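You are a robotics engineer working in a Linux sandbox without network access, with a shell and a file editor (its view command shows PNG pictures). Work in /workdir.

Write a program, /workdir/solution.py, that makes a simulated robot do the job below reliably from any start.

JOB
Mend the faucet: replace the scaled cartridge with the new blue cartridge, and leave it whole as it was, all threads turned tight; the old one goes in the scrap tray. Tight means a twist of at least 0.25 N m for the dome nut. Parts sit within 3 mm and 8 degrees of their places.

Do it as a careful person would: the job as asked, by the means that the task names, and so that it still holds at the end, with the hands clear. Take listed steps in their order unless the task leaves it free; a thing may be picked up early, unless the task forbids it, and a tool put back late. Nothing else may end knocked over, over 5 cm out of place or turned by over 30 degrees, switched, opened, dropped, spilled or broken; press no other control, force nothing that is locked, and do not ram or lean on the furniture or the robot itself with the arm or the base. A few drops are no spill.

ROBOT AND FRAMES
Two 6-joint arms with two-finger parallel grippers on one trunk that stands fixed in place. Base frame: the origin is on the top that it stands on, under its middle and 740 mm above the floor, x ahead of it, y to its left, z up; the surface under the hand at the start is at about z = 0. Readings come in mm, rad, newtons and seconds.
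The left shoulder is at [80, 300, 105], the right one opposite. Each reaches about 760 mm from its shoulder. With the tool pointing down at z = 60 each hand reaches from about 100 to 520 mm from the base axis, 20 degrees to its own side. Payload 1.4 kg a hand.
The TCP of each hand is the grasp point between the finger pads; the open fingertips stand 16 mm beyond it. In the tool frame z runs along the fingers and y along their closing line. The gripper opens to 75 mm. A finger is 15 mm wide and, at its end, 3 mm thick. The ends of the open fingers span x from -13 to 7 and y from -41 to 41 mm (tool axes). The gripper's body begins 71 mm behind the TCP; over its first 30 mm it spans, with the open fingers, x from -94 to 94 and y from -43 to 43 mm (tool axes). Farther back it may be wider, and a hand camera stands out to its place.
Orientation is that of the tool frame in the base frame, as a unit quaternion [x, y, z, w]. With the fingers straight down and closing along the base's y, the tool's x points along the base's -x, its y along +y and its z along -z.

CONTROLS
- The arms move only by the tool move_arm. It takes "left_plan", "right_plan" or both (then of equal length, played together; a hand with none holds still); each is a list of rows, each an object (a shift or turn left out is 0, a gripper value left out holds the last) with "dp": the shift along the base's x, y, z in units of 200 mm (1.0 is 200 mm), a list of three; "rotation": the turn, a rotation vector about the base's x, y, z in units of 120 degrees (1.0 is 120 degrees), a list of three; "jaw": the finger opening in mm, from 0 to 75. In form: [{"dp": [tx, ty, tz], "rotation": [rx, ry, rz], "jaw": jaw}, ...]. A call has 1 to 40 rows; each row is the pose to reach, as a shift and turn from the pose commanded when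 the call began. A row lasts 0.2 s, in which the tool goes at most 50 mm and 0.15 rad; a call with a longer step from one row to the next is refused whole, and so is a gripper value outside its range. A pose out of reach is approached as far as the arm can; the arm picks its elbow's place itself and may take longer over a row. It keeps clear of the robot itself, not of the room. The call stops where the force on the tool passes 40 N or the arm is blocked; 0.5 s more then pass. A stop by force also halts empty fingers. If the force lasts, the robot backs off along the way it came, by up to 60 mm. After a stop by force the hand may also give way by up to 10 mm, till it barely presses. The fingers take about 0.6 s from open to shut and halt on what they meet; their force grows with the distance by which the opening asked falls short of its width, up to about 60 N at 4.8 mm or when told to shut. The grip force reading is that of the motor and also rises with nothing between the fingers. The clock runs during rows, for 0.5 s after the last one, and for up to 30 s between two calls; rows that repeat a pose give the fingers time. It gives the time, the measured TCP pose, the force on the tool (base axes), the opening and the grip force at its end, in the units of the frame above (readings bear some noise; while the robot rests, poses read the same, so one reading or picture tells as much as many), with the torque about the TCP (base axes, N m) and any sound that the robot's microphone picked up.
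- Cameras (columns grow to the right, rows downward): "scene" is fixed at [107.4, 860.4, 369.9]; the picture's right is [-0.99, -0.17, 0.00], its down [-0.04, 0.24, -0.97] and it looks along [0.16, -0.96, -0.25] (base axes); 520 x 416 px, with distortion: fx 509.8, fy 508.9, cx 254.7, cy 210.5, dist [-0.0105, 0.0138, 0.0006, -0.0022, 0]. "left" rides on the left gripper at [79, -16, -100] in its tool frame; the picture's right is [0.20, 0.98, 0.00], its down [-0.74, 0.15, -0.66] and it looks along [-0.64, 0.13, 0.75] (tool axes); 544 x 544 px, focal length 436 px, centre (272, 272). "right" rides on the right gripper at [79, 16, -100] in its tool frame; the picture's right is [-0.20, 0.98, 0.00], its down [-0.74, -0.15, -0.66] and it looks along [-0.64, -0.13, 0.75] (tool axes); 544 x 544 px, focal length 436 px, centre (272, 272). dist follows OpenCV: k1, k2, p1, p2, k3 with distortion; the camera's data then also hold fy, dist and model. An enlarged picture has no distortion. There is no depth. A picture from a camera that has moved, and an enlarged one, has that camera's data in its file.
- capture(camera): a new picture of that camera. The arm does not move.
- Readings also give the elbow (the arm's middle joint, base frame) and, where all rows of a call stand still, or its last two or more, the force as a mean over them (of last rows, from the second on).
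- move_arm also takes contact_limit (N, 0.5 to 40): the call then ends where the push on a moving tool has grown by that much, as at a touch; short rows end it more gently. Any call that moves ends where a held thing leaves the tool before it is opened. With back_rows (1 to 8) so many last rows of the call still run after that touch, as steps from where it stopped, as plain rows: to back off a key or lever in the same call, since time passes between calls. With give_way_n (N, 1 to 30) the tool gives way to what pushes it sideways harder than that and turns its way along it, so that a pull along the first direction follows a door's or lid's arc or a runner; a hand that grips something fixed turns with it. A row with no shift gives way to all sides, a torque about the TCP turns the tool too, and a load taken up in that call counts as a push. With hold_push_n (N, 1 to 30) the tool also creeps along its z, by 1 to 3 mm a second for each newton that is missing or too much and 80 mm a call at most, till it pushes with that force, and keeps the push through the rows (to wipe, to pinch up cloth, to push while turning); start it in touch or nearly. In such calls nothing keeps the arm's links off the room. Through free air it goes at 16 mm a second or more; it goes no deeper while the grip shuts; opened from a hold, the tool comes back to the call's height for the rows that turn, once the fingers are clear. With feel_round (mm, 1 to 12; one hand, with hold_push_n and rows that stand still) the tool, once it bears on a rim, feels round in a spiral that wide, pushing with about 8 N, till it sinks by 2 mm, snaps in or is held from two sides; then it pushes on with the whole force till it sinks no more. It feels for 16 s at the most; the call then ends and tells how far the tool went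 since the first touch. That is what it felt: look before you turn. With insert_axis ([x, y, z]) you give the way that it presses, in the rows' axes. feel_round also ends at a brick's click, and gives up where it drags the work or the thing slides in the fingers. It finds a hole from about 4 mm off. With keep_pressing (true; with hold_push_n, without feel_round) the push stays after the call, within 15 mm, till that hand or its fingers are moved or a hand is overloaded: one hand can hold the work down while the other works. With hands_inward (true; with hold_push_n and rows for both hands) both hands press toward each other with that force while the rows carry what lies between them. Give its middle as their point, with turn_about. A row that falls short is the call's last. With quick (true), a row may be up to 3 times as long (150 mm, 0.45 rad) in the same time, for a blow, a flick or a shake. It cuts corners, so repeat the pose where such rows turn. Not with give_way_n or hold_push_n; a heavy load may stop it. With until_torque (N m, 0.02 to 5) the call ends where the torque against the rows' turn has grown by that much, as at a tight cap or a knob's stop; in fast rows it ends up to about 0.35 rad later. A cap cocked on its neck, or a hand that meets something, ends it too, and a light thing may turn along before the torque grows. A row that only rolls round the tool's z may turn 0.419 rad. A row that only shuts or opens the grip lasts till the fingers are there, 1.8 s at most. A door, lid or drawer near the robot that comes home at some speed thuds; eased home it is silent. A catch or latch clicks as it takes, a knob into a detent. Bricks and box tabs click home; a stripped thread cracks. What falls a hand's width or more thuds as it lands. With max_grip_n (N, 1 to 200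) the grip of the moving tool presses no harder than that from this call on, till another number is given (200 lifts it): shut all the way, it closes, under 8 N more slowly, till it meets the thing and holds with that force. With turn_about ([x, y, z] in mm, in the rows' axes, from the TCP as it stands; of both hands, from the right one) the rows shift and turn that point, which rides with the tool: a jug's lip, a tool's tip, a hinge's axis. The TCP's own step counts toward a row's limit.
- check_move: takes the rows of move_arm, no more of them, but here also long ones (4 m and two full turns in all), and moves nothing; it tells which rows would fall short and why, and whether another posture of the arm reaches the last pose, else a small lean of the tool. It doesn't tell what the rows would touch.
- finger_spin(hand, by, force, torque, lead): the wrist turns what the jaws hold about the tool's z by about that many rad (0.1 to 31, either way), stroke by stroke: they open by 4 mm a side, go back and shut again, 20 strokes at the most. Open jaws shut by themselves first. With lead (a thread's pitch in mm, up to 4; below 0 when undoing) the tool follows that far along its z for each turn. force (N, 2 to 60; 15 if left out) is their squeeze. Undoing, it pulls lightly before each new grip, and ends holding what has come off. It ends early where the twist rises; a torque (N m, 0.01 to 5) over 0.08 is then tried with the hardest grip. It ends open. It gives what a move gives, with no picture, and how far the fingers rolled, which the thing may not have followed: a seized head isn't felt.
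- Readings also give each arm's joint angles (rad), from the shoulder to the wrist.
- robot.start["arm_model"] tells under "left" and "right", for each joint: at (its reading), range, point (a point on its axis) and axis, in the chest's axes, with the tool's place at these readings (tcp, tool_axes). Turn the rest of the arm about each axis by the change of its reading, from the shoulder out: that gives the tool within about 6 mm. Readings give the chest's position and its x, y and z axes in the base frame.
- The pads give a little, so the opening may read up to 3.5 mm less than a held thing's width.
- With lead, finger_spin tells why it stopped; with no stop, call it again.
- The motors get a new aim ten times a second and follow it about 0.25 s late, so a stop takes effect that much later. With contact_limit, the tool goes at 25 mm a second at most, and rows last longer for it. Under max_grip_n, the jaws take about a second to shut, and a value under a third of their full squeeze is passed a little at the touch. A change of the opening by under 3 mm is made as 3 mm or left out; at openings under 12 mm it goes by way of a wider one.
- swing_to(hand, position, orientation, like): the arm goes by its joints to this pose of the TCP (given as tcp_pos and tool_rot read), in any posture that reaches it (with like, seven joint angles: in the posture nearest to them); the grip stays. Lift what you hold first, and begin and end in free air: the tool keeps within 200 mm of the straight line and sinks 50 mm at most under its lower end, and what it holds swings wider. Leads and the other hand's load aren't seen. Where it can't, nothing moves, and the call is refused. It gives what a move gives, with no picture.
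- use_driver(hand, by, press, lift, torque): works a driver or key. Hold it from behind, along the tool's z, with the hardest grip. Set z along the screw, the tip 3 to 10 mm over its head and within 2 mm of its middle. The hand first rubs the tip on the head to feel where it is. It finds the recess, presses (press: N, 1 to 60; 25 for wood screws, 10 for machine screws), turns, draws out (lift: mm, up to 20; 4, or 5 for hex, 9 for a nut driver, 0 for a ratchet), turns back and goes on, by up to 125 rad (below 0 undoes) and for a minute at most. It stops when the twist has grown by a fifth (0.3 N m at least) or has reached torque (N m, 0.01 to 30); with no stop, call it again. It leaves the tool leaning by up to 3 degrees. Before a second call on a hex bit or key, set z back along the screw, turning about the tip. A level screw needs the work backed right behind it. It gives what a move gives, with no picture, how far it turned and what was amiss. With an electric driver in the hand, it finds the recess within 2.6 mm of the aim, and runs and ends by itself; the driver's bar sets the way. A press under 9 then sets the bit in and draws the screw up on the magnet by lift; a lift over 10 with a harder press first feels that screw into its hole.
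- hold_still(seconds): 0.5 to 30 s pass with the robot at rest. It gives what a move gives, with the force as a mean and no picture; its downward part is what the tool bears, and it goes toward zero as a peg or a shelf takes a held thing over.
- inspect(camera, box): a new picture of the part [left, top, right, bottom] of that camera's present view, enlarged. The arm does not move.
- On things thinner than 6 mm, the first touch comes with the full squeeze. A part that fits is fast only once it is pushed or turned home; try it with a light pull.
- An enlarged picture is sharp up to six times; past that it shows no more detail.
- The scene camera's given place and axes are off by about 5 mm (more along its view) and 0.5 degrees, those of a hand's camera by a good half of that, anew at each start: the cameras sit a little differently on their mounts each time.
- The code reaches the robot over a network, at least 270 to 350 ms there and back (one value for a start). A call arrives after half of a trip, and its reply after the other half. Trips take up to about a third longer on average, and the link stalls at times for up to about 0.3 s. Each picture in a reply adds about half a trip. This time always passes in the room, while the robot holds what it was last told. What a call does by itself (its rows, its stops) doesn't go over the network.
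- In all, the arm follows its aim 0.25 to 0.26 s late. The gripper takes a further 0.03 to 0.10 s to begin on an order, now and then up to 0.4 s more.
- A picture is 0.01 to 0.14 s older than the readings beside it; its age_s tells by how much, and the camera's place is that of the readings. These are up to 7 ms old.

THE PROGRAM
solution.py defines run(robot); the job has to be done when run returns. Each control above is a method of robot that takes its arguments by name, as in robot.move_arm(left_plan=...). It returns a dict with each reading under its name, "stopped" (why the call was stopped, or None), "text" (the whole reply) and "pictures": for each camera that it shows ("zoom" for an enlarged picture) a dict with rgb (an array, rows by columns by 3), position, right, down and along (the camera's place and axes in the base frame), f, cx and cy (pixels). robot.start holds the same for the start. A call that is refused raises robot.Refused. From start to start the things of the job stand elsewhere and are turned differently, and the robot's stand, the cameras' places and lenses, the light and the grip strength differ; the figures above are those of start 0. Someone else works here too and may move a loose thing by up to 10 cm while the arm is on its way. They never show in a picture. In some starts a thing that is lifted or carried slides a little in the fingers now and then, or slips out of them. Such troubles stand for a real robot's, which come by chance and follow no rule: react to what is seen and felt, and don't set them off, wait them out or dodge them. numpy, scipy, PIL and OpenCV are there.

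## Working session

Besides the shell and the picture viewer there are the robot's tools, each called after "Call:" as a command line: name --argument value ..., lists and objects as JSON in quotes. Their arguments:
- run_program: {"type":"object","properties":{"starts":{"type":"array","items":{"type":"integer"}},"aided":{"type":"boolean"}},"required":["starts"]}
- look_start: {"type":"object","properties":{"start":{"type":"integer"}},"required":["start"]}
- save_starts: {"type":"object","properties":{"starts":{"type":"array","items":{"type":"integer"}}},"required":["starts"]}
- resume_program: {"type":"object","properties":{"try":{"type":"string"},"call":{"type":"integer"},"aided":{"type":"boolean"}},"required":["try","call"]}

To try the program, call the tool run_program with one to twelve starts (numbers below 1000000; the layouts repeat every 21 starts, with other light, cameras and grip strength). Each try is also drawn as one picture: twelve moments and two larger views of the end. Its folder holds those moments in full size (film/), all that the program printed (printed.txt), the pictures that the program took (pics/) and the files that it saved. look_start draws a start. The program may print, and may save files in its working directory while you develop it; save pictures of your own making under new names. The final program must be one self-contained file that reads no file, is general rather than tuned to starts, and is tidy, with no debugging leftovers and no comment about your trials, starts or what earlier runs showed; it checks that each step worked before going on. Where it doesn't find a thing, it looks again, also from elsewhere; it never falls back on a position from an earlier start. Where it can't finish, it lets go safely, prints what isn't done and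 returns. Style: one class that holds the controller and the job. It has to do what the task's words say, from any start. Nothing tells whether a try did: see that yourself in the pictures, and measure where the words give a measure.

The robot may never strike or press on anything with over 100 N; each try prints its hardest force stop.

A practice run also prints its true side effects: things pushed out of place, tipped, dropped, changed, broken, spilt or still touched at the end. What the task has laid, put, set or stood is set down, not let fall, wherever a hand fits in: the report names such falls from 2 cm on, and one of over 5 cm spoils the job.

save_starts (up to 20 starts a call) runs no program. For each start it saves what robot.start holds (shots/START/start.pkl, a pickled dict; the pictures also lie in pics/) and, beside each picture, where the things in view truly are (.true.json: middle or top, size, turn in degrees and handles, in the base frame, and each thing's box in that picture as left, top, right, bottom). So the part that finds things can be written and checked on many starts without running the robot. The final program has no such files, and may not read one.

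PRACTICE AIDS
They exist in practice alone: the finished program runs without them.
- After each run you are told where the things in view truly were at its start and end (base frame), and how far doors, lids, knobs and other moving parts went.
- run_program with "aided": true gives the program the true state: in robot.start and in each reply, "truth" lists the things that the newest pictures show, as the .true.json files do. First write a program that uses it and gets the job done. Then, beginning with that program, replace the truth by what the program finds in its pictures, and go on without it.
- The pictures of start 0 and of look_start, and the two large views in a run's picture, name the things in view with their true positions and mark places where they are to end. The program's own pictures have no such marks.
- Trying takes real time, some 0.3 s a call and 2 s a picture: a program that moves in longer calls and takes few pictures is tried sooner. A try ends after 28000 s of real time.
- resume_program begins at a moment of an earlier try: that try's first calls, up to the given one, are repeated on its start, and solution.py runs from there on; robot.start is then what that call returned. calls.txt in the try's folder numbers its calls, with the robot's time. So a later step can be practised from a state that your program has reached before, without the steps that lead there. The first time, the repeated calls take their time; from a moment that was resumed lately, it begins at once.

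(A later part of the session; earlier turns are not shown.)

Call:
run_program --starts '[119,120,121,122,123,124,125,126,127,128,129,130]'

```text
start 119: the program ran to its end; ended at 719 s after 285 calls; force stops 0; side effects: none; picture: runs/060_start119/film.png
truly, at the start (base frame, mm): blue cartridge middle [272.0, 202.0, 33.0], turned -168.0 degrees; dome nut middle [315.0, 100.0, 108.0], turned -90.0 degrees; lever handle middle [282.0, 100.0, 138.0], turned -90.0 degrees; scrap top [187.0, -179.0, 4.0], turned -70.0 degrees; scrap tray middle [187.0, -179.0, 15.0], turned -70.0 degrees; leaflet middle [634.0, 138.0, 133.0], turned -108.0 degrees; pen pot middle [710.0, -450.0, 49.0], turned -90.0 degrees; tool box lid middle [699.0, 590.0, 167.0], turned to -0.0 degrees (shut 0.0, open 105.0); tool box middle [700.0, 590.0, 62.0], turned -90.0 degrees
truly, at the end (base frame, mm): dome nut middle [315.0, 100.0, 108.0], turned -102.0 degrees; lever handle middle [282.0, 100.0, 138.0], turned -90.0 degrees; scaled cartridge middle [186.0, -176.0, 37.0], turned -167.0 degrees; scrap top [187.0, -179.0, 4.0], turned -70.0 degrees; scrap tray middle [187.0, -179.0, 15.0], turned -70.0 degrees
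truly, parts that move: tool box lid turns from 0 (shut) to 105 (open) degrees: -0 at the start, -0 to -0 on the way, -0 at the end
The faucet is mended.

start 120: the program ran to its end; ended at 766 s after 311 calls; force stops 0; side effects: none; picture: runs/060_start120/film.png
truly, at the start (base frame, mm): dome nut middle [315.0, 100.0, 108.0], turned -90.0 degrees; lever handle middle [282.0, 100.0, 138.0], turned -90.0 degrees; scrap top [205.0, -168.0, 4.0], turned -72.0 degrees; scrap tray middle [205.0, -168.0, 15.0], turned -72.0 degrees; leaflet middle [592.0, 118.0, 133.0], turned -83.0 degrees; pen pot middle [710.0, -450.0, 49.0], turned -90.0 degrees; tool box lid middle [699.0, 590.0, 167.0], turned to -0.0 degrees (shut 0.0, open 105.0); tool box middle [700.0, 590.0, 62.0], turned -90.0 degrees
truly, at the end (base frame, mm): dome nut middle [315.0, 100.0, 108.0], turned -104.0 degrees; lever handle middle [282.0, 100.0, 138.0], turned -90.0 degrees; scaled cartridge middle [206.0, -166.0, 37.0], turned -165.0 degrees; scrap top [205.0, -168.0, 4.0], turned -72.0 degrees; scrap tray middle [205.0, -168.0, 15.0], turned -72.0 degrees
truly, parts that move: tool box lid turns from 0 (shut) to 105 (open) degrees: -0 at the start, -0 to -0 on the way, -0 at the end
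The faucet is mended.

start 121: the program ran to its end; ended at 806 s after 318 calls; force stops 0; side effects: none; picture: runs/060_start121/film.png
truly, at the start (base frame, mm): blue cartridge middle [200.0, 150.0, 33.0], turned 148.0 degrees; dome nut middle [315.0, 100.0, 108.0], turned -90.0 degrees; lever handle middle [282.0, 100.0, 138.0], turned -90.0 degrees; scrap top [289.0, -152.0, 4.0], turned -75.0 degrees; scrap tray middle [289.0, -152.0, 15.0], turned -75.0 degrees; leaflet middle [535.0, -11.0, 133.0], turned -110.0 degrees; pen pot middle [710.0, -450.0, 49.0], turned -90.0 degrees; tool box lid middle [699.0, 590.0, 167.0], turned to -0.0 degrees (shut 0.0, open 105.0); tool box middle [700.0, 590.0, 62.0], turned -90.0 degrees
truly, at the end (base frame, mm): dome nut middle [315.0, 100.0, 108.0], turned -98.0 degrees; lever handle middle [282.0, 100.0, 138.0], turned -90.0 degrees; scaled cartridge middle [287.0, -148.0, 37.0], turned -150.0 degrees; scrap top [289.0, -152.0, 4.0], turned -75.0 degrees
truly, parts that move: tool box lid turns from 0 (shut) to 105 (open) degrees: -0 at the start, -0 to -0 on the way, -0 at the end
Setback: the new cartridge is not where it was.
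The faucet is mended.

start 122: the program ran to its end; ended at 785 s after 304 calls; force stops 0; side effects: none; picture: runs/060_start122/film.png
truly, at the start (base frame, mm): blue cartridge middle [222.0, 249.0, 33.0], turned 128.0 degrees; dome nut middle [315.0, 150.0, 108.0], turned -90.0 degrees; lever handle middle [282.0, 150.0, 138.0], turned -90.0 degrees; scrap tray middle [324.0, -155.0, 15.0], turned -55.0 degrees; leaflet middle [650.0, 169.0, 133.0], turned -88.0 degrees; pen pot middle [710.0, -400.0, 49.0], turned -90.0 degrees
truly, at the end (base frame, mm): dome nut middle [315.0, 150.0, 108.0], turned -95.0 degrees; lever handle middle [282.0, 150.0, 138.0], turned -90.0 degrees; scaled cartridge middle [321.0, -154.0, 37.0], turned -150.0 degrees
truly, parts that move: tool box lid turns from 0 (shut) to 105 (open) degrees: -0 at the start, -0 to -0 on the way, -0 at the end
The faucet is mended.

start 123: the program ran to its end; ended at 681 s after 262 calls; force stops 0; side effects: none; picture: runs/060_start123/film.png
truly, at the start (base frame, mm): blue cartridge middle [311.0, 222.0, 33.0], turned -149.0 degrees; dome nut middle [315.0, 100.0, 108.0], turned -90.0 degrees; lever handle middle [282.0, 100.0, 138.0], turned -90.0 degrees; scrap tray middle [194.0, -120.0, 15.0], turned -60.0 degrees; leaflet middle [599.0, 50.0, 133.0], turned -94.0 degrees; pen pot middle [710.0, -450.0, 49.0], turned -90.0 degrees; tool box lid middle [699.0, 590.0, 167.0], turned to -0.0 degrees (shut 0.0, open 105.0); tool box middle [700.0, 590.0, 62.0], turned -90.0 degrees
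truly, at the end (base frame, mm): lever handle middle [282.0, 100.0, 138.0], turned -90.0 degrees; scaled cartridge middle [193.0, -119.0, 37.0], turned -163.0 degrees; scrap top [194.0, -120.0, 4.0], turned -60.0 degrees; scrap tray middle [194.0, -120.0, 15.0], turned -60.0 degrees
truly, parts that move: tool box lid turns from 0 (shut) to 105 (open) degrees: -0 at the start, -0 to -0 on the way, -0 at the end
The faucet is mended.

start 124: the program ran to its end; ended at 685 s after 263 calls; force stops 0; side effects: none; picture: runs/060_start124/film.png
truly, at the start (base frame, mm): blue cartridge middle [217.0, 182.0, 33.0], turned -9.0 degrees; dome nut middle [315.0, 100.0, 108.0], turned -90.0 degrees; lever handle middle [282.0, 100.0, 138.0], turned -90.0 degrees; leaflet middle [629.0, 114.0, 133.0], turned -97.0 degrees; scrap tray middle [175.0, -68.0, 15.0], turned -129.0 degrees; pen pot middle [710.0, -450.0, 49.0], turned -90.0 degrees; tool box lid middle [699.0, 590.0, 167.0], turned to -0.0 degrees (shut 0.0, open 105.0); tool box middle [700.0, 590.0, 62.0], turned -90.0 degrees
truly, at the end (base frame, mm): dome nut middle [315.0, 100.0, 108.0], turned -100.0 degrees; lever handle middle [282.0, 100.0, 138.0], turned -90.0 degrees; scaled cartridge middle [174.0, -66.0, 37.0], turned -164.0 degrees; scrap top [175.0, -68.0, 4.0], turned -129.0 degrees
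truly, parts that move: tool box lid turns from 0 (shut) to 105 (open) degrees: -0 at the start, -0 to -0 on the way, -0 at the end
The faucet is mended.

start 125: the program ran to its end; ended at 1177 s after 430 calls; force stops 0; side effects: none; picture: runs/060_start125/film.png
truly, at the start (base frame, mm): blue cartridge middle [206.0, 231.0, 33.0], turned 101.0 degrees; dome nut middle [315.0, 100.0, 108.0], turned -90.0 degrees; lever handle middle [282.0, 100.0, 138.0], turned -90.0 degrees; scrap top [218.0, -158.0, 4.0], turned -70.0 degrees; scrap tray middle [218.0, -158.0, 15.0], turned -70.0 degrees; leaflet middle [519.0, 39.0, 133.0], turned -93.0 degrees; pen pot middle [710.0, -450.0, 49.0], turned -90.0 degrees; tool box lid middle [699.0, 590.0, 167.0], turned to -0.0 degrees (shut 0.0, open 105.0); tool box middle [700.0, 590.0, 62.0], turned -90.0 degrees
truly, at the end (base frame, mm): dome nut middle [315.0, 100.0, 108.0], turned -101.0 degrees; lever handle middle [282.0, 100.0, 138.0], turned -90.0 degrees; scaled cartridge middle [218.0, -157.0, 37.0], turned -162.0 degrees; scrap top [218.0, -158.0, 4.0], turned -70.0 degrees; scrap tray middle [218.0, -158.0, 15.0], turned -70.0 degrees
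truly, parts that move: tool box lid turns from 0 (shut) to 105 (open) degrees: -0 at the start, -0 to -0 on the way, -0 at the end
Setback: the lever slipped out of the fingers.
Setback: the lever slipped out of the fingers.
Setback: the lever slipped out of the fingers.
The faucet is mended.

start 126: the program ran to its end; ended at 756 s after 300 calls; force stops 0; side effects: none; picture: runs/060_start126/film.png
truly, at the start (base frame, mm): blue cartridge middle [234.0, 294.0, 33.0], turned -89.0 degrees; dome nut middle [315.0, 100.0, 108.0], turned -90.0 degrees; lever handle middle [282.0, 100.0, 138.0], turned -90.0 degrees; scrap top [338.0, -122.0, 4.0], turned -71.0 degrees; scrap tray middle [338.0, -122.0, 15.0], turned -71.0 degrees; leaflet middle [594.0, 56.0, 133.0], turned -101.0 degrees; pen pot middle [710.0, -450.0, 49.0], turned -90.0 degrees; tool box lid middle [699.0, 590.0, 167.0], turned to -0.0 degrees (shut 0.0, open 105.0); tool box middle [700.0, 590.0, 62.0], turned -90.0 degrees
truly, at the end (base frame, mm): dome nut middle [315.0, 100.0, 108.0], turned -102.0 degrees; lever handle middle [282.0, 100.0, 138.0], turned -90.0 degrees; scaled cartridge middle [335.0, -122.0, 37.0], turned -149.0 degrees; scrap top [338.0, -122.0, 4.0], turned -71.0 degrees
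truly, parts that move: tool box lid turns from 0 (shut) to 105 (open) degrees: -0 at the start, -0 to -0 on the way, -0 at the end
Setback: the new cartridge slipped out of the fingers.
The faucet is mended.

start 127: the program ran to its end; ended at 799 s after 307 calls; force stops 0; side effects: none; picture: runs/060_start127/film.png
truly, at the start (base frame, mm): blue cartridge middle [240.0, 328.0, 33.0], turned 4.0 degrees; dome nut middle [315.0, 150.0, 108.0], turned -90.0 degrees; lever handle middle [282.0, 150.0, 138.0], turned -90.0 degrees; scrap top [297.0, -172.0, 4.0], turned -91.0 degrees; scrap tray middle [297.0, -172.0, 15.0], turned -91.0 degrees; leaflet middle [527.0, 140.0, 133.0], turned -105.0 degrees; pen pot middle [710.0, -400.0, 49.0], turned -90.0 degrees
truly, at the end (base frame, mm): lever handle middle [282.0, 150.0, 138.0], turned -90.0 degrees; scaled cartridge middle [299.0, -170.0, 37.0], turned -156.0 degrees; scrap top [297.0, -172.0, 4.0], turned -91.0 degrees; scrap tray middle [297.0, -172.0, 15.0], turned -91.0 degrees
truly, parts that move: tool box lid turns from 0 (shut) to 105 (open) degrees: -0 at the start, -0 to -0 on the way, -0 at the end
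The faucet is mended.

start 128: the program ran to its end; ended at 784 s after 320 calls; force stops 0; side effects: none; picture: runs/060_start128/film.png
truly, at the start (base frame, mm): blue cartridge middle [254.0, 134.0, 33.0], turned 118.0 degrees; dome nut middle [265.0, -50.0, 108.0], turned -90.0 degrees; lever handle middle [232.0, -50.0, 138.0], turned -90.0 degrees; scrap top [345.0, -207.0, 4.0], turned -114.0 degrees; scrap tray middle [345.0, -207.0, 15.0], turned -114.0 degrees; leaflet middle [573.0, -73.0, 133.0], turned -94.0 degrees; tool box lid middle [649.0, 440.0, 167.0], turned to -0.0 degrees (shut 0.0, open 105.0); tool box middle [650.0, 440.0, 62.0], turned -90.0 degrees
truly, at the end (base frame, mm): blue cartridge middle [264.0, -50.0, 111.0], turned -95.0 degrees; dome nut middle [265.0, -50.0, 108.0], turned -102.0 degrees; lever handle middle [232.0, -50.0, 138.0], turned -90.0 degrees; scaled cartridge middle [343.0, -209.0, 37.0], turned -72.0 degrees; scrap top [345.0, -207.0, 4.0], turned -114.0 degrees; scrap tray middle [345.0, -207.0, 15.0], turned -114.0 degrees
truly, parts that move: tool box lid turns from 0 (shut) to 105 (open) degrees: -0 at the start, -0 to -0 on the way, -0 at the end
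Setback: the dome nut slipped out of the fingers.
The faucet is mended.

start 129: the program ran to its end; ended at 594 s after 214 calls; force stops 0; side effects: none; picture: runs/060_start129/film.png
truly, at the start (base frame, mm): blue cartridge middle [443.0, 210.0, 33.0], turned 93.0 degrees; dome nut middle [315.0, 100.0, 108.0], turned -90.0 degrees; lever handle middle [282.0, 100.0, 138.0], turned -90.0 degrees; scrap top [248.0, -200.0, 4.0], turned -76.0 degrees; scrap tray middle [248.0, -200.0, 15.0], turned -76.0 degrees; leaflet middle [600.0, -29.0, 133.0], turned -85.0 degrees; pen pot middle [710.0, -450.0, 49.0], turned -90.0 degrees; tool box lid middle [699.0, 590.0, 167.0], turned to -0.0 degrees (shut 0.0, open 105.0); tool box middle [700.0, 590.0, 62.0], turned -90.0 degrees
truly, at the end (base frame, mm): blue cartridge middle [313.0, 100.0, 111.0], turned -90.0 degrees; dome nut middle [226.0, 59.0, 13.0], turned 169.0 degrees; lever handle middle [290.0, 319.0, 14.0], turned -85.0 degrees; scaled cartridge middle [245.0, -203.0, 37.0], turned -153.0 degrees; scrap top [248.0, -200.0, 4.0], turned -76.0 degrees; scrap tray middle [248.0, -200.0, 15.0], turned -76.0 degrees
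truly, parts that move: tool box lid turns from 0 (shut) to 105 (open) degrees: -0 at the start, -0 to -0 on the way, -0 at the end
Setback: the dome nut is not where it was.
Stopped, because the dome nut lies where no hand can take it. Not done: screw the dome nut on tight; press the lever on; check the scrap tray.

start 130: the program ran to its end; ended at 702 s after 281 calls; force stops 0; side effects: none; picture: runs/060_start130/film.png
truly, at the start (base frame, mm): blue cartridge middle [130.0, 23.0, 33.0], turned 11.0 degrees; dome nut middle [315.0, -100.0, 108.0], turned -90.0 degrees; lever handle middle [282.0, -100.0, 138.0], turned -90.0 degrees; scrap tray middle [200.0, -418.0, 15.0], turned -110.0 degrees; leaflet middle [572.0, -84.0, 133.0], turned -80.0 degrees; tool box lid middle [699.0, 390.0, 167.0], turned to -0.0 degrees (shut 0.0, open 105.0); tool box middle [700.0, 390.0, 62.0], turned -90.0 degrees
truly, at the end (base frame, mm): blue cartridge middle [313.0, -100.0, 111.0], turned -90.0 degrees; dome nut middle [315.0, -100.0, 108.0], turned -177.0 degrees; lever handle middle [282.0, -100.0, 138.0], turned -90.0 degrees; scaled cartridge middle [199.0, -415.0, 37.0], turned -163.0 degrees; scrap tray middle [200.0, -418.0, 15.0], turned -110.0 degrees
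truly, parts that move: tool box lid turns from 0 (shut) to 105 (open) degrees: -0 at the start, -0 to -0 on the way, -0 at the end
Setback: the dome nut is not where it was.
The faucet is mended.
```

View /workdir/runs/060_start129/film.png

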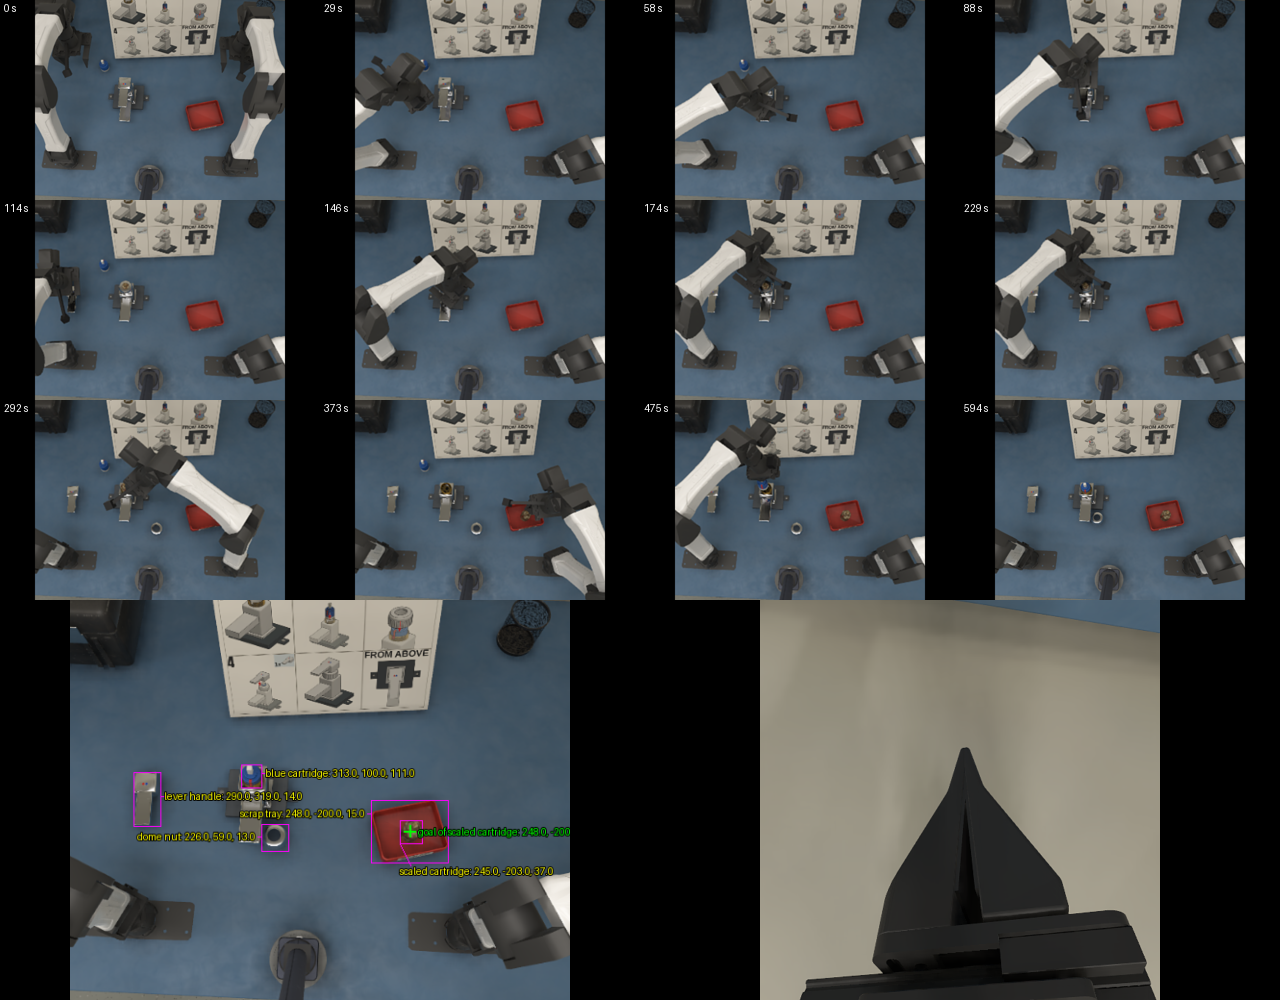

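```bash
cd /workdir && ls runs/060_start129/pics | tail -12 && tail -25 runs/060_start129/calls.txt | cut -c1-160; cat dev/last.py
```

```text
240_left.json
240_left.png
242_left.json
242_left.png
244_left.json
244_left.png
248_left.json
248_left.png
250_left.json
250_left.png
252_left.json
252_left.png
190 510.1 s move_arm
191 510.5 s capture
192 512.2 s move_arm
193 514.3 s move_arm
194 519.3 s move_arm
195 519.6 s capture
196 528.3 s move_arm
197 528.7 s capture
198 534.4 s move_arm
199 534.7 s capture
200 543.4 s move_arm
201 543.7 s capture
202 549.6 s move_arm
203 549.9 s capture
204 564.9 s move_arm
205 566.0 s move_arm
206 566.4 s capture
207 571.8 s move_arm
208 572.2 s capture
209 578.5 s move_arm
210 578.8 s capture
211 585.5 s move_arm
212 587.6 s move_arm
213 592.7 s move_arm
214 593.9 s move_arm
import glob, sys, cv2, numpy as np
ims = []
for r in sys.argv[2:]:
    fs = sorted(glob.glob(glob.glob(f'/workdir/runs/{r}*')[0] + '/pics/*.png'))
    for f in fs[-int(sys.argv[1]):]:
        im = cv2.resize(cv2.imread(f), (320, 320), interpolation=cv2.INTER_AREA)
        cv2.putText(im, r[-2:] + ' ' + f.split('/')[-1][:-4], (5, 20), 0, .6, (0, 255, 255), 2); ims.append(im)
ims += [0 * ims[0]] * (-len(ims) % 4)
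cv2.imwrite('/tmp/p.png', np.vstack([np.hstack(ims[i:i + 4]) for i in range(0, len(ims), 4)]))
```

```bash
cd /workdir && sed -n 95,266p src/a_geo.py
```

```text
def box(x0, x1, half_width, z0, z1, top, side=None, fillet=0, y=0):
    centre, half = np.array([x0 + x1, 2 * y, z0 + z1]) / 2, np.array([x1 - x0, 2 * half_width, z1 - z0]) / 2
    return Solid(False, centre, half, top, top if side is None else side, fillet, 0, 0)


def disc(r, z0, z1, top, side=None, fillet=0, x=0, y=0, bore=0, sheen=0):
    centre, half = np.array([x, y, (z0 + z1) / 2]), np.array([r, r, (z1 - z0) / 2])
    return Solid(True, centre, half, top, top if side is None else side, fillet, bore, sheen)


def cartridge_shape(pale, body):
    return [disc(17.5, 0, 11.8, pale), disc(17.5, 11.8, 39.8, body, fillet=1), disc(12.2, 39.8, 45.8, body, fillet=1),
            box(-4.6, 4.6, 4.6, 45.8, 66, pale), box(-20.4, -17, 2.5, 21.5, 29.5, RED),
            box(-17.9, -12, 2.6, 29.5, 40.1, RED)]


# Every part has its origin at the foot of its axis; the spout, the lever's blade and the key face -x.
BODY = [box(-50.1, 50.1, 60, 0.7, 9.4, GREY), box(-12.1, 12.1, 82.4, 0.7, 1.2, GREY),
        box(-25.9, 25.9, 25.9, 10, 45, GREY), box(-25.9, 25.9, 25.9, 45, 92.4, SHINE, TABLE, 3),
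        box(-119.1, -25.9, 20.4, 57, 73.1, SHINE, TABLE, 3.2), disc(21, 92.4, 105.5, BRASS),
        disc(5.6, 1.2, 4.6, SHINE, GREY, y=72.4), disc(5.6, 1.2, 4.6, SHINE, GREY, y=-72.4)]
LEVER = [box(-22.6, 22.6, 22.6, 0, 26.1, SHINE, TABLE, 3.6), box(-89.1, -22.6, 15.4, 19, 26.1, SHINE, TABLE, 2.4),
         disc(2.3, 26.2, 26.5, RED, x=-4.1, y=3.1), disc(2.3, 26.2, 26.5, BLUE, x=-4.1, y=-3.1)]
NUT = [disc(24.5, 0, 15.9, SHINE, TABLE, bore=21.5, sheen=0.8), disc(24.5, 15.9, 16, TABLE, bore=21.5),
       disc(22, 16, 24.1, SHINE, TABLE, bore=21.5, sheen=0.2), disc(22, 24.1, 25.9, SHINE, TABLE, 0.5),
       disc(12.9, 24, 26, TABLE)]
TRAY = ([box(-62, 62, 47, 0, 4, RED)] + [box(x - 1.5, x + 1.5, 42, 0, 30, RED) for x in (-63.5, 63.5)]
        + [box(-57, 57, 1.5, 0, 30, RED, y=y) for y in (-48.5, 48.5)]
        + [disc(4, 0, 30, RED, x=x, y=y) for x in (-59.5, 59.5) for y in (-44.5, 44.5)])
ARM_FOOT = [box(-40, 40, 103, 0, 6, GREY), disc(60, 0, 120, GREY)]
ARM_PLATE = [box(-40, 40, 103, 0, 45, GREY)]
POLE = [(pose(), [disc(50, 0, 50, GREY), disc(38, 50, 105, GREY)]),
        (pose((-5, 0, 100)) @ spin('y', -19.5), [disc(20, 0, 480, GREY)])]


def cast(solids, eye, rays, sky):
    """Depth and tone of the first solid that each ray from the eye meets; sky is the upward direction."""
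    depth, tone = np.full(len(rays), np.inf), np.zeros(len(rays))
    d = np.where(np.abs(rays) < 1e-9, 1e-9, rays)
    for s in solids:
        e = eye - s.centre
        a, b = (-s.half - e) / d, (s.half - e) / d
        low, high = np.minimum(a, b), np.maximum(a, b)
        inside = np.zeros(len(d), bool)
        if s.round:
            A = d[:, :1] ** 2 + d[:, 1:2] ** 2
            nearest = -(d[:, :2] @ e[:2])[:, None] / A
            chords = nearest ** 2 - (e[:2] @ e[:2] - np.square([s.half[0], s.bore])) / A
            outer, inner = np.sqrt(np.maximum(chords, 0)).T[..., None]
            low[:, :2], high[:, :2] = nearest - outer, nearest + outer
            inside = np.abs(low[:, 2] - nearest[:, 0]) < inner[:, 0]
            low[inside, :2] = (nearest + inner)[inside]
        t = low.max(1)
        hit = (t < high.min(1)) & (t > 0) & (t < depth)
        normal = np.eye(3)[low[hit].argmax(1)]
        if s.round:
            normal[:, :2] = normal[:, :1] * (e + t[hit, None] * d[hit])[:, :2] / s.half[0]
        mirrored = d[hit] - 2 * (d[hit] * normal).sum(1, keepdims=True) * normal
        bright = mirrored @ sky > -s.sheen * (1 - sky[2] ** 2) * np.abs(normal[:, :2]).any(1)
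        depth[hit], tone[hit] = t[hit], np.where(inside[hit], HOLLOW, np.where(bright, s.top, s.side))
    return depth, tone


def distance(solids, X):
    """Distance of each point from the nearest solid, below zero inside."""
    nearest = np.full(len(X), np.inf)
    for s in solids:
        e = np.abs(X - s.centre)
        if s.round:
            e = np.c_[np.hypot(e[:, 0], e[:, 1]), np.zeros(len(e)), e[:, 2]]
        e = e - s.half
        nearest = np.minimum(nearest, np.linalg.norm(np.maximum(e, 0), axis=1) + np.minimum(e.max(1), 0))
    return nearest


def round_off(solid, X, out, eye, sky):
    """Where edge points of a solid's top show on its fillet: at the outline, or where the room's image ends."""
    a = np.linspace(0, np.pi / 2, 37)[:, None]
    normal = np.sin(a) * out[:, None] + np.cos(a) * (0, 0, 1)
    d = ((X - eye) / np.linalg.norm(X - eye, axis=1)[:, None])[:, None]
    facing = (d * normal).sum(2, keepdims=True)
    shown = (facing[..., 0] < 0) & (((d - 2 * facing * normal) @ sky > -0.2) | (solid.top == solid.side))
    normal = normal[np.arange(len(X)), np.diff(shown).argmax(1)]
    return X + solid.fillet * (normal - out - (0, 0, 1))


def outline(solids, eye, sky, spacing):
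    """Points on the solids' edges and flanks, the edges' directions, and the points moved onto the fillets."""
    points, ways, rounded = [], [], []
    for s in solids:
        lines, unit, along = [], [], []
        if s.round:
            a = np.linspace(0, 2 * np.pi, max(12, int(6.3 * s.half[0] / spacing)), endpoint=False)
            for z in (-1, 1):
                unit.append(np.c_[np.cos(a), np.sin(a), z + 0 * a])
                along.append(np.c_[-np.sin(a), np.cos(a), 0 * a])
            e = eye - s.centre
            for side in (-1, 1) if np.hypot(e[0], e[1]) > s.half[0] else ():
                a = np.arctan2(e[1], e[0]) + side * np.arccos(s.half[0] / np.hypot(e[0], e[1]))
                lines.append((np.array([np.cos(a), np.sin(a), 0]), 2))
        else:
            lines = [(np.roll([0, u, v], i), i) for i in range(3) for u in (-1, 1) for v in (-1, 1)]
        for middle, i in lines:
            if s.half[i] > 1.75:
                t = np.linspace(-1, 1, max(int(2 * s.half[i] / spacing), 2)) * (1 - 1.5 / s.half[i])
                unit.append(middle + np.outer(t, np.eye(3)[i]))
                along.append(np.tile(np.eye(3)[i], (len(t), 1)))
        unit = np.vstack(unit)
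        X = s.centre + unit * s.half
        top, out = unit[:, 2:] == 1, (unit if s.round else np.trunc(unit)) * (1, 1, 0)
        rounded.append(np.where(top, round_off(s, X, out, eye, sky), X) if s.fillet else X)
        points.append(X)
        ways += along
    return np.vstack(points), np.vstack(ways), np.vstack(rounded)


def corners(solids):
    return np.vstack([s.centre + s.half * (x, y, z) for s in solids for x in (-1, 1) for y in (-1, 1) for z in (-1, 1)])


# ---------------------------------------------------------------- ways to rest and to be held

# A grip's use is to 'fit', to 'turn' or only to 'shift' a part; its rest is the way that the part lies for it.
Grip = namedtuple('Grip', 'pose width opening use rest', defaults=[0])
# A place to hold a part by, with its width along each axis that the fingers may close along.
Handle = namedtuple('Handle', 'core widths')
FINGER_SIDES = np.vstack([np.linspace((-6.7, 0, 14.4), (-50, 0, -34.3), 20),
                          np.linspace((6.5, 0, 16), (6.5, 0, -50), 20)])


def grip_across(T, width, use='fit', play=22, rest=0):
    return Grip(T, width, min(max(width, 18) + play, 70), use, rest)


def squared(grip):
    """The same grip on a round part whose frame is turned so that the fingers point toward its +x."""
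    T = grip.pose
    return grip._replace(pose=spin('z', -heading(T[:3, 2] - 0.01 * T[:3, 0])) @ T)


def approach(T):
    """The tool's stations on its way to a grip at T: over it, right behind it, and there."""
    return up(45) @ T @ up(-40), T @ up(-40), T


def resting(shape, core, turns):
    """Poses in which a part rests with its core over the origin: upright, on end, and after other turns."""
    rests = [pose(-apply(R, core)) @ R for R in [np.eye(4), spin('y', 90), *turns]]
    return [up(-apply(T, corners(shape))[:, 2].min()) @ T for T in rests]


def nearer_upright(index):
    """The rest that is a quarter turn nearer to upright."""
    return int(index > 1)


def spare_grips(shape, handle, rests, index):
    """Grips on a resting part, the handiest first, in which the fingers meet nothing of it but this handle."""
    rest = rests[index]
    yaw = heading(-rest[:3, :3] @ rests[nearer_upright(index)][2, :3])
    on_axis = handle.widths[0] and abs(rest[2, 2]) > 0.5
    slants = [(45, 0), (38, 0), (52, 0), (0, 0), (22, 0), (0, 18), (0, -18), (30, 22), (30, -22)]
    turns = (0, 180, 90, -90) + ((45, -45, 135, -135) if on_axis else ())
    for play, (pitch, lean), turn, flip in product((22, 12), slants, turns, (0, 180)):
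        T = pointing(apply(rest, handle.core), yaw + turn, pitch) @ spin('x', lean) @ spin('z', flip) @ pose((3, 0, -8))
        T = inv(rest) @ T
        width = handle.widths[np.abs(T[:3, 1]).argmax()]
        edges = np.vstack([FINGER_SIDES + (0, side * (width / 2 + 4), 0) for side in (-1, 1)])
        if width and apply(inv(T), corners(shape))[:, 2].min() > -66 and distance(shape, apply(T, edges)).min() > 0:
            yield grip_across(T, width, 'turn' if pitch > 35 and (on_axis or turn == 0) else 'shift', play, index)
```

```bash
cd /workdir && sed -n 1,330p src/c_core.py
```

```text
# ---------------------------------------------------------------- the robot

JOINTS = [0, 1, 3, 4, 5, 6]
DRAG = np.array([7, 13, 16, 14, 15, 15]) / 1000        # rad that friction keeps a joint behind its aim
GIVE = np.array([12, 12, 12, 30, 50, 50]) / 1e6        # rad that a joint yields to 1 N mm
# Expected size of what a calibration finds: joint offsets, the base's and the camera's pose, backlash.
DOUBT = np.r_[0.03, 0.04, 0.04, 0.08, 0.04, 0.04, 30, 30, 12, 0.012, 0.012, 0.01, [0.7] * 3, [0.004] * 3, [0.002] * 6]
# Balls (x, y, z, radius) that cover one shut finger, and the rest of the hand.
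FINGER_BALLS = np.array([[0, 2, 11, 5], [-3, 4, -2, 8], [-20, 3, -5, 5], [-35, 3, -20, 5], [-50, 3, -36, 6],
                         [-64, 4, -52, 9], [0, 10, -25, 10], [0, 15, -50, 14], [-40, 10, -55, 20]], float)
HAND_BALLS = np.array([[x, y, -85, 24] for x in (-70, -40, -5) for y in (-55, 0, 55)]
                      + [[-85, y, -82, 20] for y in (-25, 25)]
                      + [[35, 0, -110, 14], [79, 0, -105, 26], [-44, 0, -130, 42], [-44, 0, -175, 45]], float)
GUARD = 14                                             # what the robot keeps between a hand and its own body
BLOCK = 180                                            # height allowed for what may stand on unseen table
NUT_GRIP = pointing((0, 0, 22)) @ pose((2, 0, 0))
NUT_HOLD = grip_across(NUT_GRIP, 48.5)
STROKE = 92                                            # degrees that the wrist rolls to each side of its middle
TIGHT = 0.75                                           # N m on the nut, the wrist's own friction included
# Where to try a part that misses its seat: along the camera's line of sight, where it judges worst, and across it.
PECKS = sorted(((1.7 * (i + k % 2 / 2), 1.5 * k) for i in range(-3, 4) for k in range(-2, 3)),
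               key=lambda p: np.hypot(p[0], 1.6 * p[1]))[:21]
TURNS = sorted(range(-150, 181, 30), key=abs)
CELL = 10
GRID = np.stack(np.meshgrid(np.arange(-200, 800, CELL), np.arange(-700, 700, CELL), [0], indexing='ij'), -1)[:, :, 0]


def cells_from(solids, T):
    """Distance of each cell of the table's map from a thing at T."""
    return distance(solids, apply(inv(T), GRID.reshape(-1, 3))).reshape(GRID.shape[:2])


class Failure(Exception):
    """The job cannot go on."""


class Setback(Failure):
    """A slip or a miss, after which the step can be tried again."""


class Blocked(Setback):
    """The arm cannot get to where it should."""


class FaucetRepair:
    """The arms' controller and the job."""

    def __init__(self, robot):
        self.robot, self.reply = robot, robot.start
        self.arms = [self.make_arm(hand) for hand in ('left', 'right')]
        self.arm, self.helper = self.arms
        self.faucet, self.anchored, self.heard = None, False, ''
        self.bad_places = []
        self.paper = np.zeros(GRID.shape[:2], bool)
        self.clear = np.zeros(GRID.shape[:2], bool)
        self.heap = np.zeros(GRID.shape[:2])
        self.to_block = np.full(GRID.shape[:2], 1000.0)
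        self.make_parts()

    # ------------------------------------------------------------ kinematics

    def make_arm(self, hand):
        start = self.robot.start
        model, chest = start['arm_model'][hand], np.array(start['chest position'])
        axes = np.array(model['axis'])[JOINTS]
        zero = np.array(model['at'])[JOINTS]
        return SimpleNamespace(
            hand=hand, side=1 if hand == 'left' else -1, zero=zero, aim=zero.copy(),
            limits=np.array(model['range'])[JOINTS] + (0.04, -0.04),
            points=np.array(model['point'])[JOINTS] + chest, axes=axes / np.linalg.norm(axes, axis=1)[:, None],
            home=pose(model['tcp'] + chest, Rotation.from_matrix(np.array(model['tool_axes']).T).as_matrix()),
            mount=fit_mount(start['pictures'][hand], hand, start[hand + '_grip_width']),
            errors=np.zeros(len(DOUBT)), sights=[], sag=np.zeros(6), way=np.zeros(6), adrift=False, load=None)

    def read(self, arm, name):
        return np.array(self.reply[f'{arm.hand}_{name}'])

    def joints(self, arm):
        return self.read(arm, 'joint angles')[JOINTS]

    def chain(self, arm, q):
        """The tool's pose as the robot reckons it, its Jacobian, and the joints' places."""
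        R, shift, points, axes = np.eye(3), np.zeros(3), np.empty((6, 3)), np.empty((6, 3))
        for i in range(6):
            points[i], axes[i] = R @ arm.points[i] + shift, R @ arm.axes[i]
            R = R @ cv2.Rodrigues(arm.axes[i] * (q[i] - arm.zero[i]))[0]
            shift = points[i] - R @ arm.points[i]
        T = pose(shift, R) @ arm.home
        return T, np.vstack([np.cross(axes, T[:3, 3] - points).T, axes.T]), points

    def stand(self, arm, errors):
        return pose(arm.points[0]) @ twist(errors[6:12]) @ pose(-arm.points[0])

    def true_pose(self, arm, q, way=0, errors=None):
        errors = arm.errors if errors is None else errors
        return self.stand(arm, errors) @ self.chain(arm, q + errors[:6] + errors[18:] * way)[0]

    def tool(self, arm):
        return self.true_pose(arm, self.joints(arm), arm.way)

    def eye(self, arm, errors=None):
        """The camera's pose in the tool's frame."""
        return twist((arm.errors if errors is None else errors)[12:18]) @ arm.mount

    def foot(self, arm):
        return (arm.points[0] + arm.errors[6:9]) * (1, 1, 0)

    def distance_to(self, arm, T):
        return np.linalg.norm((T[:3, 3] - self.foot(arm))[:2])

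    def bearing(self, arm, T):
        return heading(T[:3, 3] - self.foot(arm))

    def solve(self, arm, T, q):
        scale = np.array([1, 1, 1, 200, 200, 200])
        for _ in range(25):
            now, J, _ = self.chain(arm, q)
            miss, J = gap(T, now) * scale, J * scale[:, None]
            if np.abs(miss).max() < 0.02:
                return q
            step = np.linalg.solve(J.T @ J + 4 * np.eye(6), J.T @ miss)
            q = q + step / max(1, 2 * np.abs(step).max())
        return None

    def reach(self, arm, T, margin=0.03):
        """Joint readings at which the tool truly is at T, or None where it cannot get."""
        bearing = self.bearing(arm, T @ pose((-44, 0, -186)))
        roll = wrap(heading(leaned(T, heading(T[:3, 2]), tilt(T) - 180)[:3, 1]) - 90 - bearing)
        if abs(roll) > 135:
            return None
        q = np.array([np.radians(bearing) * arm.axes[0, 2], 0.2, 1.5, 1.2, 1.57, np.radians(roll) * arm.axes[5, 2]])
        q = self.solve(arm, inv(self.stand(arm, arm.errors)) @ T, q)
        if q is None:
            return None
        q = q - arm.errors[:6]
        return q if min((q - arm.limits[:, 0]).min(), (arm.limits[:, 1] - q).min()) >= margin else None

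    def reach_leaning(self, arm, T, most=45, margin=0.03):
        """As reach, with the tool leaned outward as far as the wrist's limit demands."""
        for angle in np.arange(0, most + 1, 3):
            q = self.reach(arm, leaned(T, self.bearing(arm, T), angle), margin)
            if q is not None:
                return q
        return None

    # ------------------------------------------------------------ keeping clear

    def scene(self, *without):
        """Poses and shapes of the things that are known and not in a hand."""
        loads = [arm.load for arm in self.arms]
        things = [(p.pose, p.shape) for p in self.parts
                  if p.pose is not None and not any(p is x for x in (*without, *loads))]
        return things if self.faucet is None else [(self.faucet, BODY)] + things

    def fixtures(self):
        return POLE + [(pose(arm.points[0] * (1, 1, 0)), ARM_FOOT) for arm in self.arms]

    def skeleton(self, arm, q):
        """Points along an arm: its foot and upper arm, then its forearm and wrist; and the tool's pose."""
        T, _, joints = self.chain(arm, q + arm.errors[:6])
        stand = self.stand(arm, arm.errors)
        _, shoulder, elbow, wrist, hand, _ = apply(stand, joints)
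        upper = np.vstack([np.linspace(self.foot(arm), shoulder, 3), np.linspace(shoulder, elbow, 9)])
        return upper, np.vstack([np.linspace(elbow, wrist, 5), hand]), stand @ T

    def clearance(self, arm, q, jaw=None, contact=None):
        """How near the arm and its load come to the robot, the table and what stands on it.

        In planning for contact with a part, neither that part nor the load nor the other arm counts,
        and the fingers may come down to the table.
        """
        upper, fore, T = self.skeleton(arm, q)
        finger = FINGER_BALLS + (0, (self.read(arm, 'grip_width') if jaw is None else jaw) / 2, 0, 0)
        balls = [finger, finger * (1, -1, 1, 1), HAND_BALLS]
        if arm.load is not None and contact is None:
            balls.append(np.c_[apply(arm.load.held, arm.load.balls[:, :3]), arm.load.balls[:, 3]])
        balls = np.vstack(balls)
        radii, X = np.r_[balls[:, 3], [42] * len(fore)], np.vstack([apply(T, balls[:, :3]), fore])
        other = self.arms[arm is self.arms[0]]
        *links, hand = self.skeleton(other, self.joints(other))
        links = np.vstack([*links, apply(hand, HAND_BALLS[:, :3])])[:None if contact is None else 3]
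        body = min((cdist(X, links).min(1) - radii).min(), (cdist(X[:len(balls)], upper).min(1) - balls[:, 3]).min())
        fingers = np.arange(len(X)) < 2 * len(finger)
        guarded = POLE + [(pose(self.foot(arm)), ARM_PLATE)]
        room = np.min([distance(S, apply(inv(P), X)) for P, S in self.scene(contact)]
                      + [distance(S, apply(inv(P), X)) - GUARD * ~fingers for P, S in guarded], axis=0)
        cells = (X[:, :2] - GRID[0, 0, :2]).T / CELL
        heap, to_block = (map_coordinates(m, cells, order=1, mode='nearest') for m in (self.heap, self.to_block))
        room = np.minimum(room, np.hypot(to_block, np.maximum(X[:, 2] - BLOCK, 0)))
        height = X[:, 2] + (contact is not None) * np.where(fingers, 7, 2)
        room = np.minimum(room, np.where(heap > 0, 0.6 * (X[:, 2] - heap), height))
        return min((room - radii).min(), 3 * (body - 47))

    def aloft(self, arm, q, height, pull_in=0):
        T = self.true_pose(arm, q)
        inward = spin('z', self.bearing(arm, T))[:3, 0] * pull_in
        return self.reach_leaning(arm, pose(-inward) @ up(max(0, height - T[2, 3])) @ T, margin=0)

    def route(self, arm, goal):
        """Joint waypoints to the goal that keep clear, as low and direct as may be."""
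        start = self.joints(arm)
        wanted, best = min(25, self.clearance(arm, start) - 1, self.clearance(arm, goal) - 1), None
        for height, pull_in in ((0, 0), (130, 0), (190, 0), (225, 0), (260, 0), (260, 80), (310, 0)):
            via = [self.aloft(arm, q, height, pull_in) if height else None for q in (start, goal)]
            stops = [q for q in via if q is not None] + [goal]
            room = min(self.clearance(arm, q) for a, b in zip([start] + stops, stops)
                       for q in np.linspace(a, b, int(np.abs(b - a).max() / 0.07) + 2))
            if best is None or room > best[0] + 1:
                best = room, stops
            if room >= wanted:
                break
        if best[0] < min(wanted, 3) - 3:
            raise Blocked('there is no free way for the arm')
        return best[1]

    # ------------------------------------------------------------ moving

    def call(self, control, **arguments):
        try:
            reply = getattr(self.robot, control)(**arguments)
        except self.robot.Refused as refusal:
            raise Setback(f'the robot refused to move: {refusal}') from refusal
        if 'left_tcp_pos' in reply:
            self.reply = reply
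        return reply

    def send(self, arm, aims, jaw=None, **options):
        """Play joint aims as rows short enough for the robot; tells why it stopped, if it did."""
        before, fine, last = self.joints(arm), [], arm.aim
        for aim in np.clip(aims, *arm.limits.T):
            step = self.chain(arm, (last + aim) / 2)[1] @ (aim - last)
            count = int(max(np.linalg.norm(step[:3]) / 36, np.linalg.norm(step[3:]) / 0.125)) + 1
            fine += list(np.linspace(last, aim, count + 1)[1:])
            last = aim
        self.heard = ''
        for batch in (fine[i:i + 40] for i in range(0, len(fine), 40)):
            origin = self.chain(arm, arm.aim)[0]
            steps = [gap(self.chain(arm, q)[0], origin) for q in batch]
            rows = [dict(dp=list(g[:3] / 200), rotation=list(np.degrees(g[3:]) / 120)) for g in steps]
            if jaw is not None:
                rows[0]['jaw'] = float(jaw)
            reply = self.call('move_arm', **{arm.hand + '_plan': rows}, **options)
            self.heard += ' '.join(line for line in reply['text'].splitlines() if line.startswith('heard'))
            stopped, arm.aim = reply['stopped'], batch[-1]
            short = re.search(r'out of reach.*row (\d+):.*short by ([\d.]+) mm', reply['text'])
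            if stopped or short and float(short[2]) > 1.5:
                arm.aim, stopped = self.joints(arm), stopped or 'out of reach'
            elif short:
                arm.aim = batch[min(int(short[1]), len(batch)) - 1]
                stopped = np.abs(arm.aim - fine[-1]).max() > 0.01 and 'out of reach'
            if stopped:
                arm.adrift = True
                break
        stopped = stopped or 'leant on' in reply['text'] and 'it leans on something'
        moved = self.joints(arm) - before
        arm.way = np.where(np.abs(moved) > 0.004, np.sign(moved), arm.way)
        if arm.load is not None and not self.holds(arm, arm.load.grip):
            part, arm.load = arm.load, None
            part.pose, part.lost = self.tool(arm) @ part.held, True
            raise Setback(f'the {part.name} slipped out of the fingers')
        return stopped

    def holds(self, arm, grip):
        return -4 < self.read(arm, 'grip_width') - grip.width < 5 and self.read(arm, 'grasp_force') > 5

    def lead(self, arm, q, way, force):
        """The aim at which joints that come this way rest at q while the tool exerts this force."""
        weight = (0, 0, 0 if arm.load is None else arm.load.weight)
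        return q + arm.sag + DRAG * way + GIVE * (np.add(force, weight) @ self.chain(arm, q)[1][:3])

    def steer(self, arm, path, free=True, push=0, shove=(0, 0, 0), **options):
        """Follow a list of joint readings, allowing for friction; in free air, learn how the arm sags.

        In contact, the tool pushes down with so many N, and shoves sideways with that force.
        """
        steps = np.diff([self.joints(arm), *path], axis=0)
        ways = np.clip(steps * len(path) / 0.01, -1, 1)
        aims = [self.lead(arm, q, way, np.add(shove, (0, 0, -push))) for q, way in zip(path, ways)]
        stopped = self.send(arm, aims + aims[-1:], **options)
        if not stopped:
            arm.way = np.where(np.abs(ways[-1]) == 1, ways[-1], arm.way)
            if free:
                arm.sag += 0.4 * np.clip(path[-1] - self.joints(arm), -0.015, 0.015) * (np.abs(ways[-1]) == 1)
        return stopped

    def follow(self, arm, poses, **options):
        path = [self.reach_leaning(arm, T, 30, -0.01) for T in poses]
        if any(q is None for q in path):
            raise Setback('a pose is out of reach')
        return self.steer(arm, path, **options)

    def line(self, arm, T, step=10, **options):
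        start = self.tool(arm)
        g = gap(T, start)
        count = int(max(np.linalg.norm(g[:3]) / step, np.linalg.norm(g[3:]) / 0.1)) + 1
        return self.follow(arm, [between(start, T, (i + 1) / count) for i in range(count)], **options)

    def travel(self, arm, goal, **options):
        for _ in range(2):
            if arm.adrift:
                with suppress(Setback):
                    self.swing(arm, self.joints(arm))
            stops = self.route(arm, goal)
            path = [q for a, b in zip([self.joints(arm)] + stops, stops)
                    for q in np.linspace(a, b, int(np.abs(b - a).max() / 0.1) + 2)[1:]]
            stopped = self.steer(arm, path, **options)
            if not stopped:
                return
        raise Blocked(f'the arm was stopped on its way: {stopped}')

    def move(self, arm, T, **options):
        goal = self.reach_leaning(arm, T)
        if goal is None:
            raise Setback('a pose is out of reach')
        self.travel(arm, goal, **options)

    def come_down(self, arm, T):
        """Reach T from a little higher up, always the same way, so that friction and backlash act alike."""
        goal = self.reach_leaning(arm, T, 30, -0.01)
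        if goal is None:
            raise Setback('a pose is out of reach')
        down = np.linalg.solve(self.chain(arm, goal)[1], [0, 0, -1, 0, 0, 0])
        run_up = 4 * down + 0.012 * np.where(down < 0, -1, 1)
        self.steer(arm, [goal - run_up], free=False)
        stopped = self.steer(arm, [goal - run_up * share for share in (0.6, 0.3, 0)])
        if stopped:
            raise Setback(f'the arm is held up: {stopped}')

    def settle(self, arm, T, tolerance, point=(0, 0, 0)):
```

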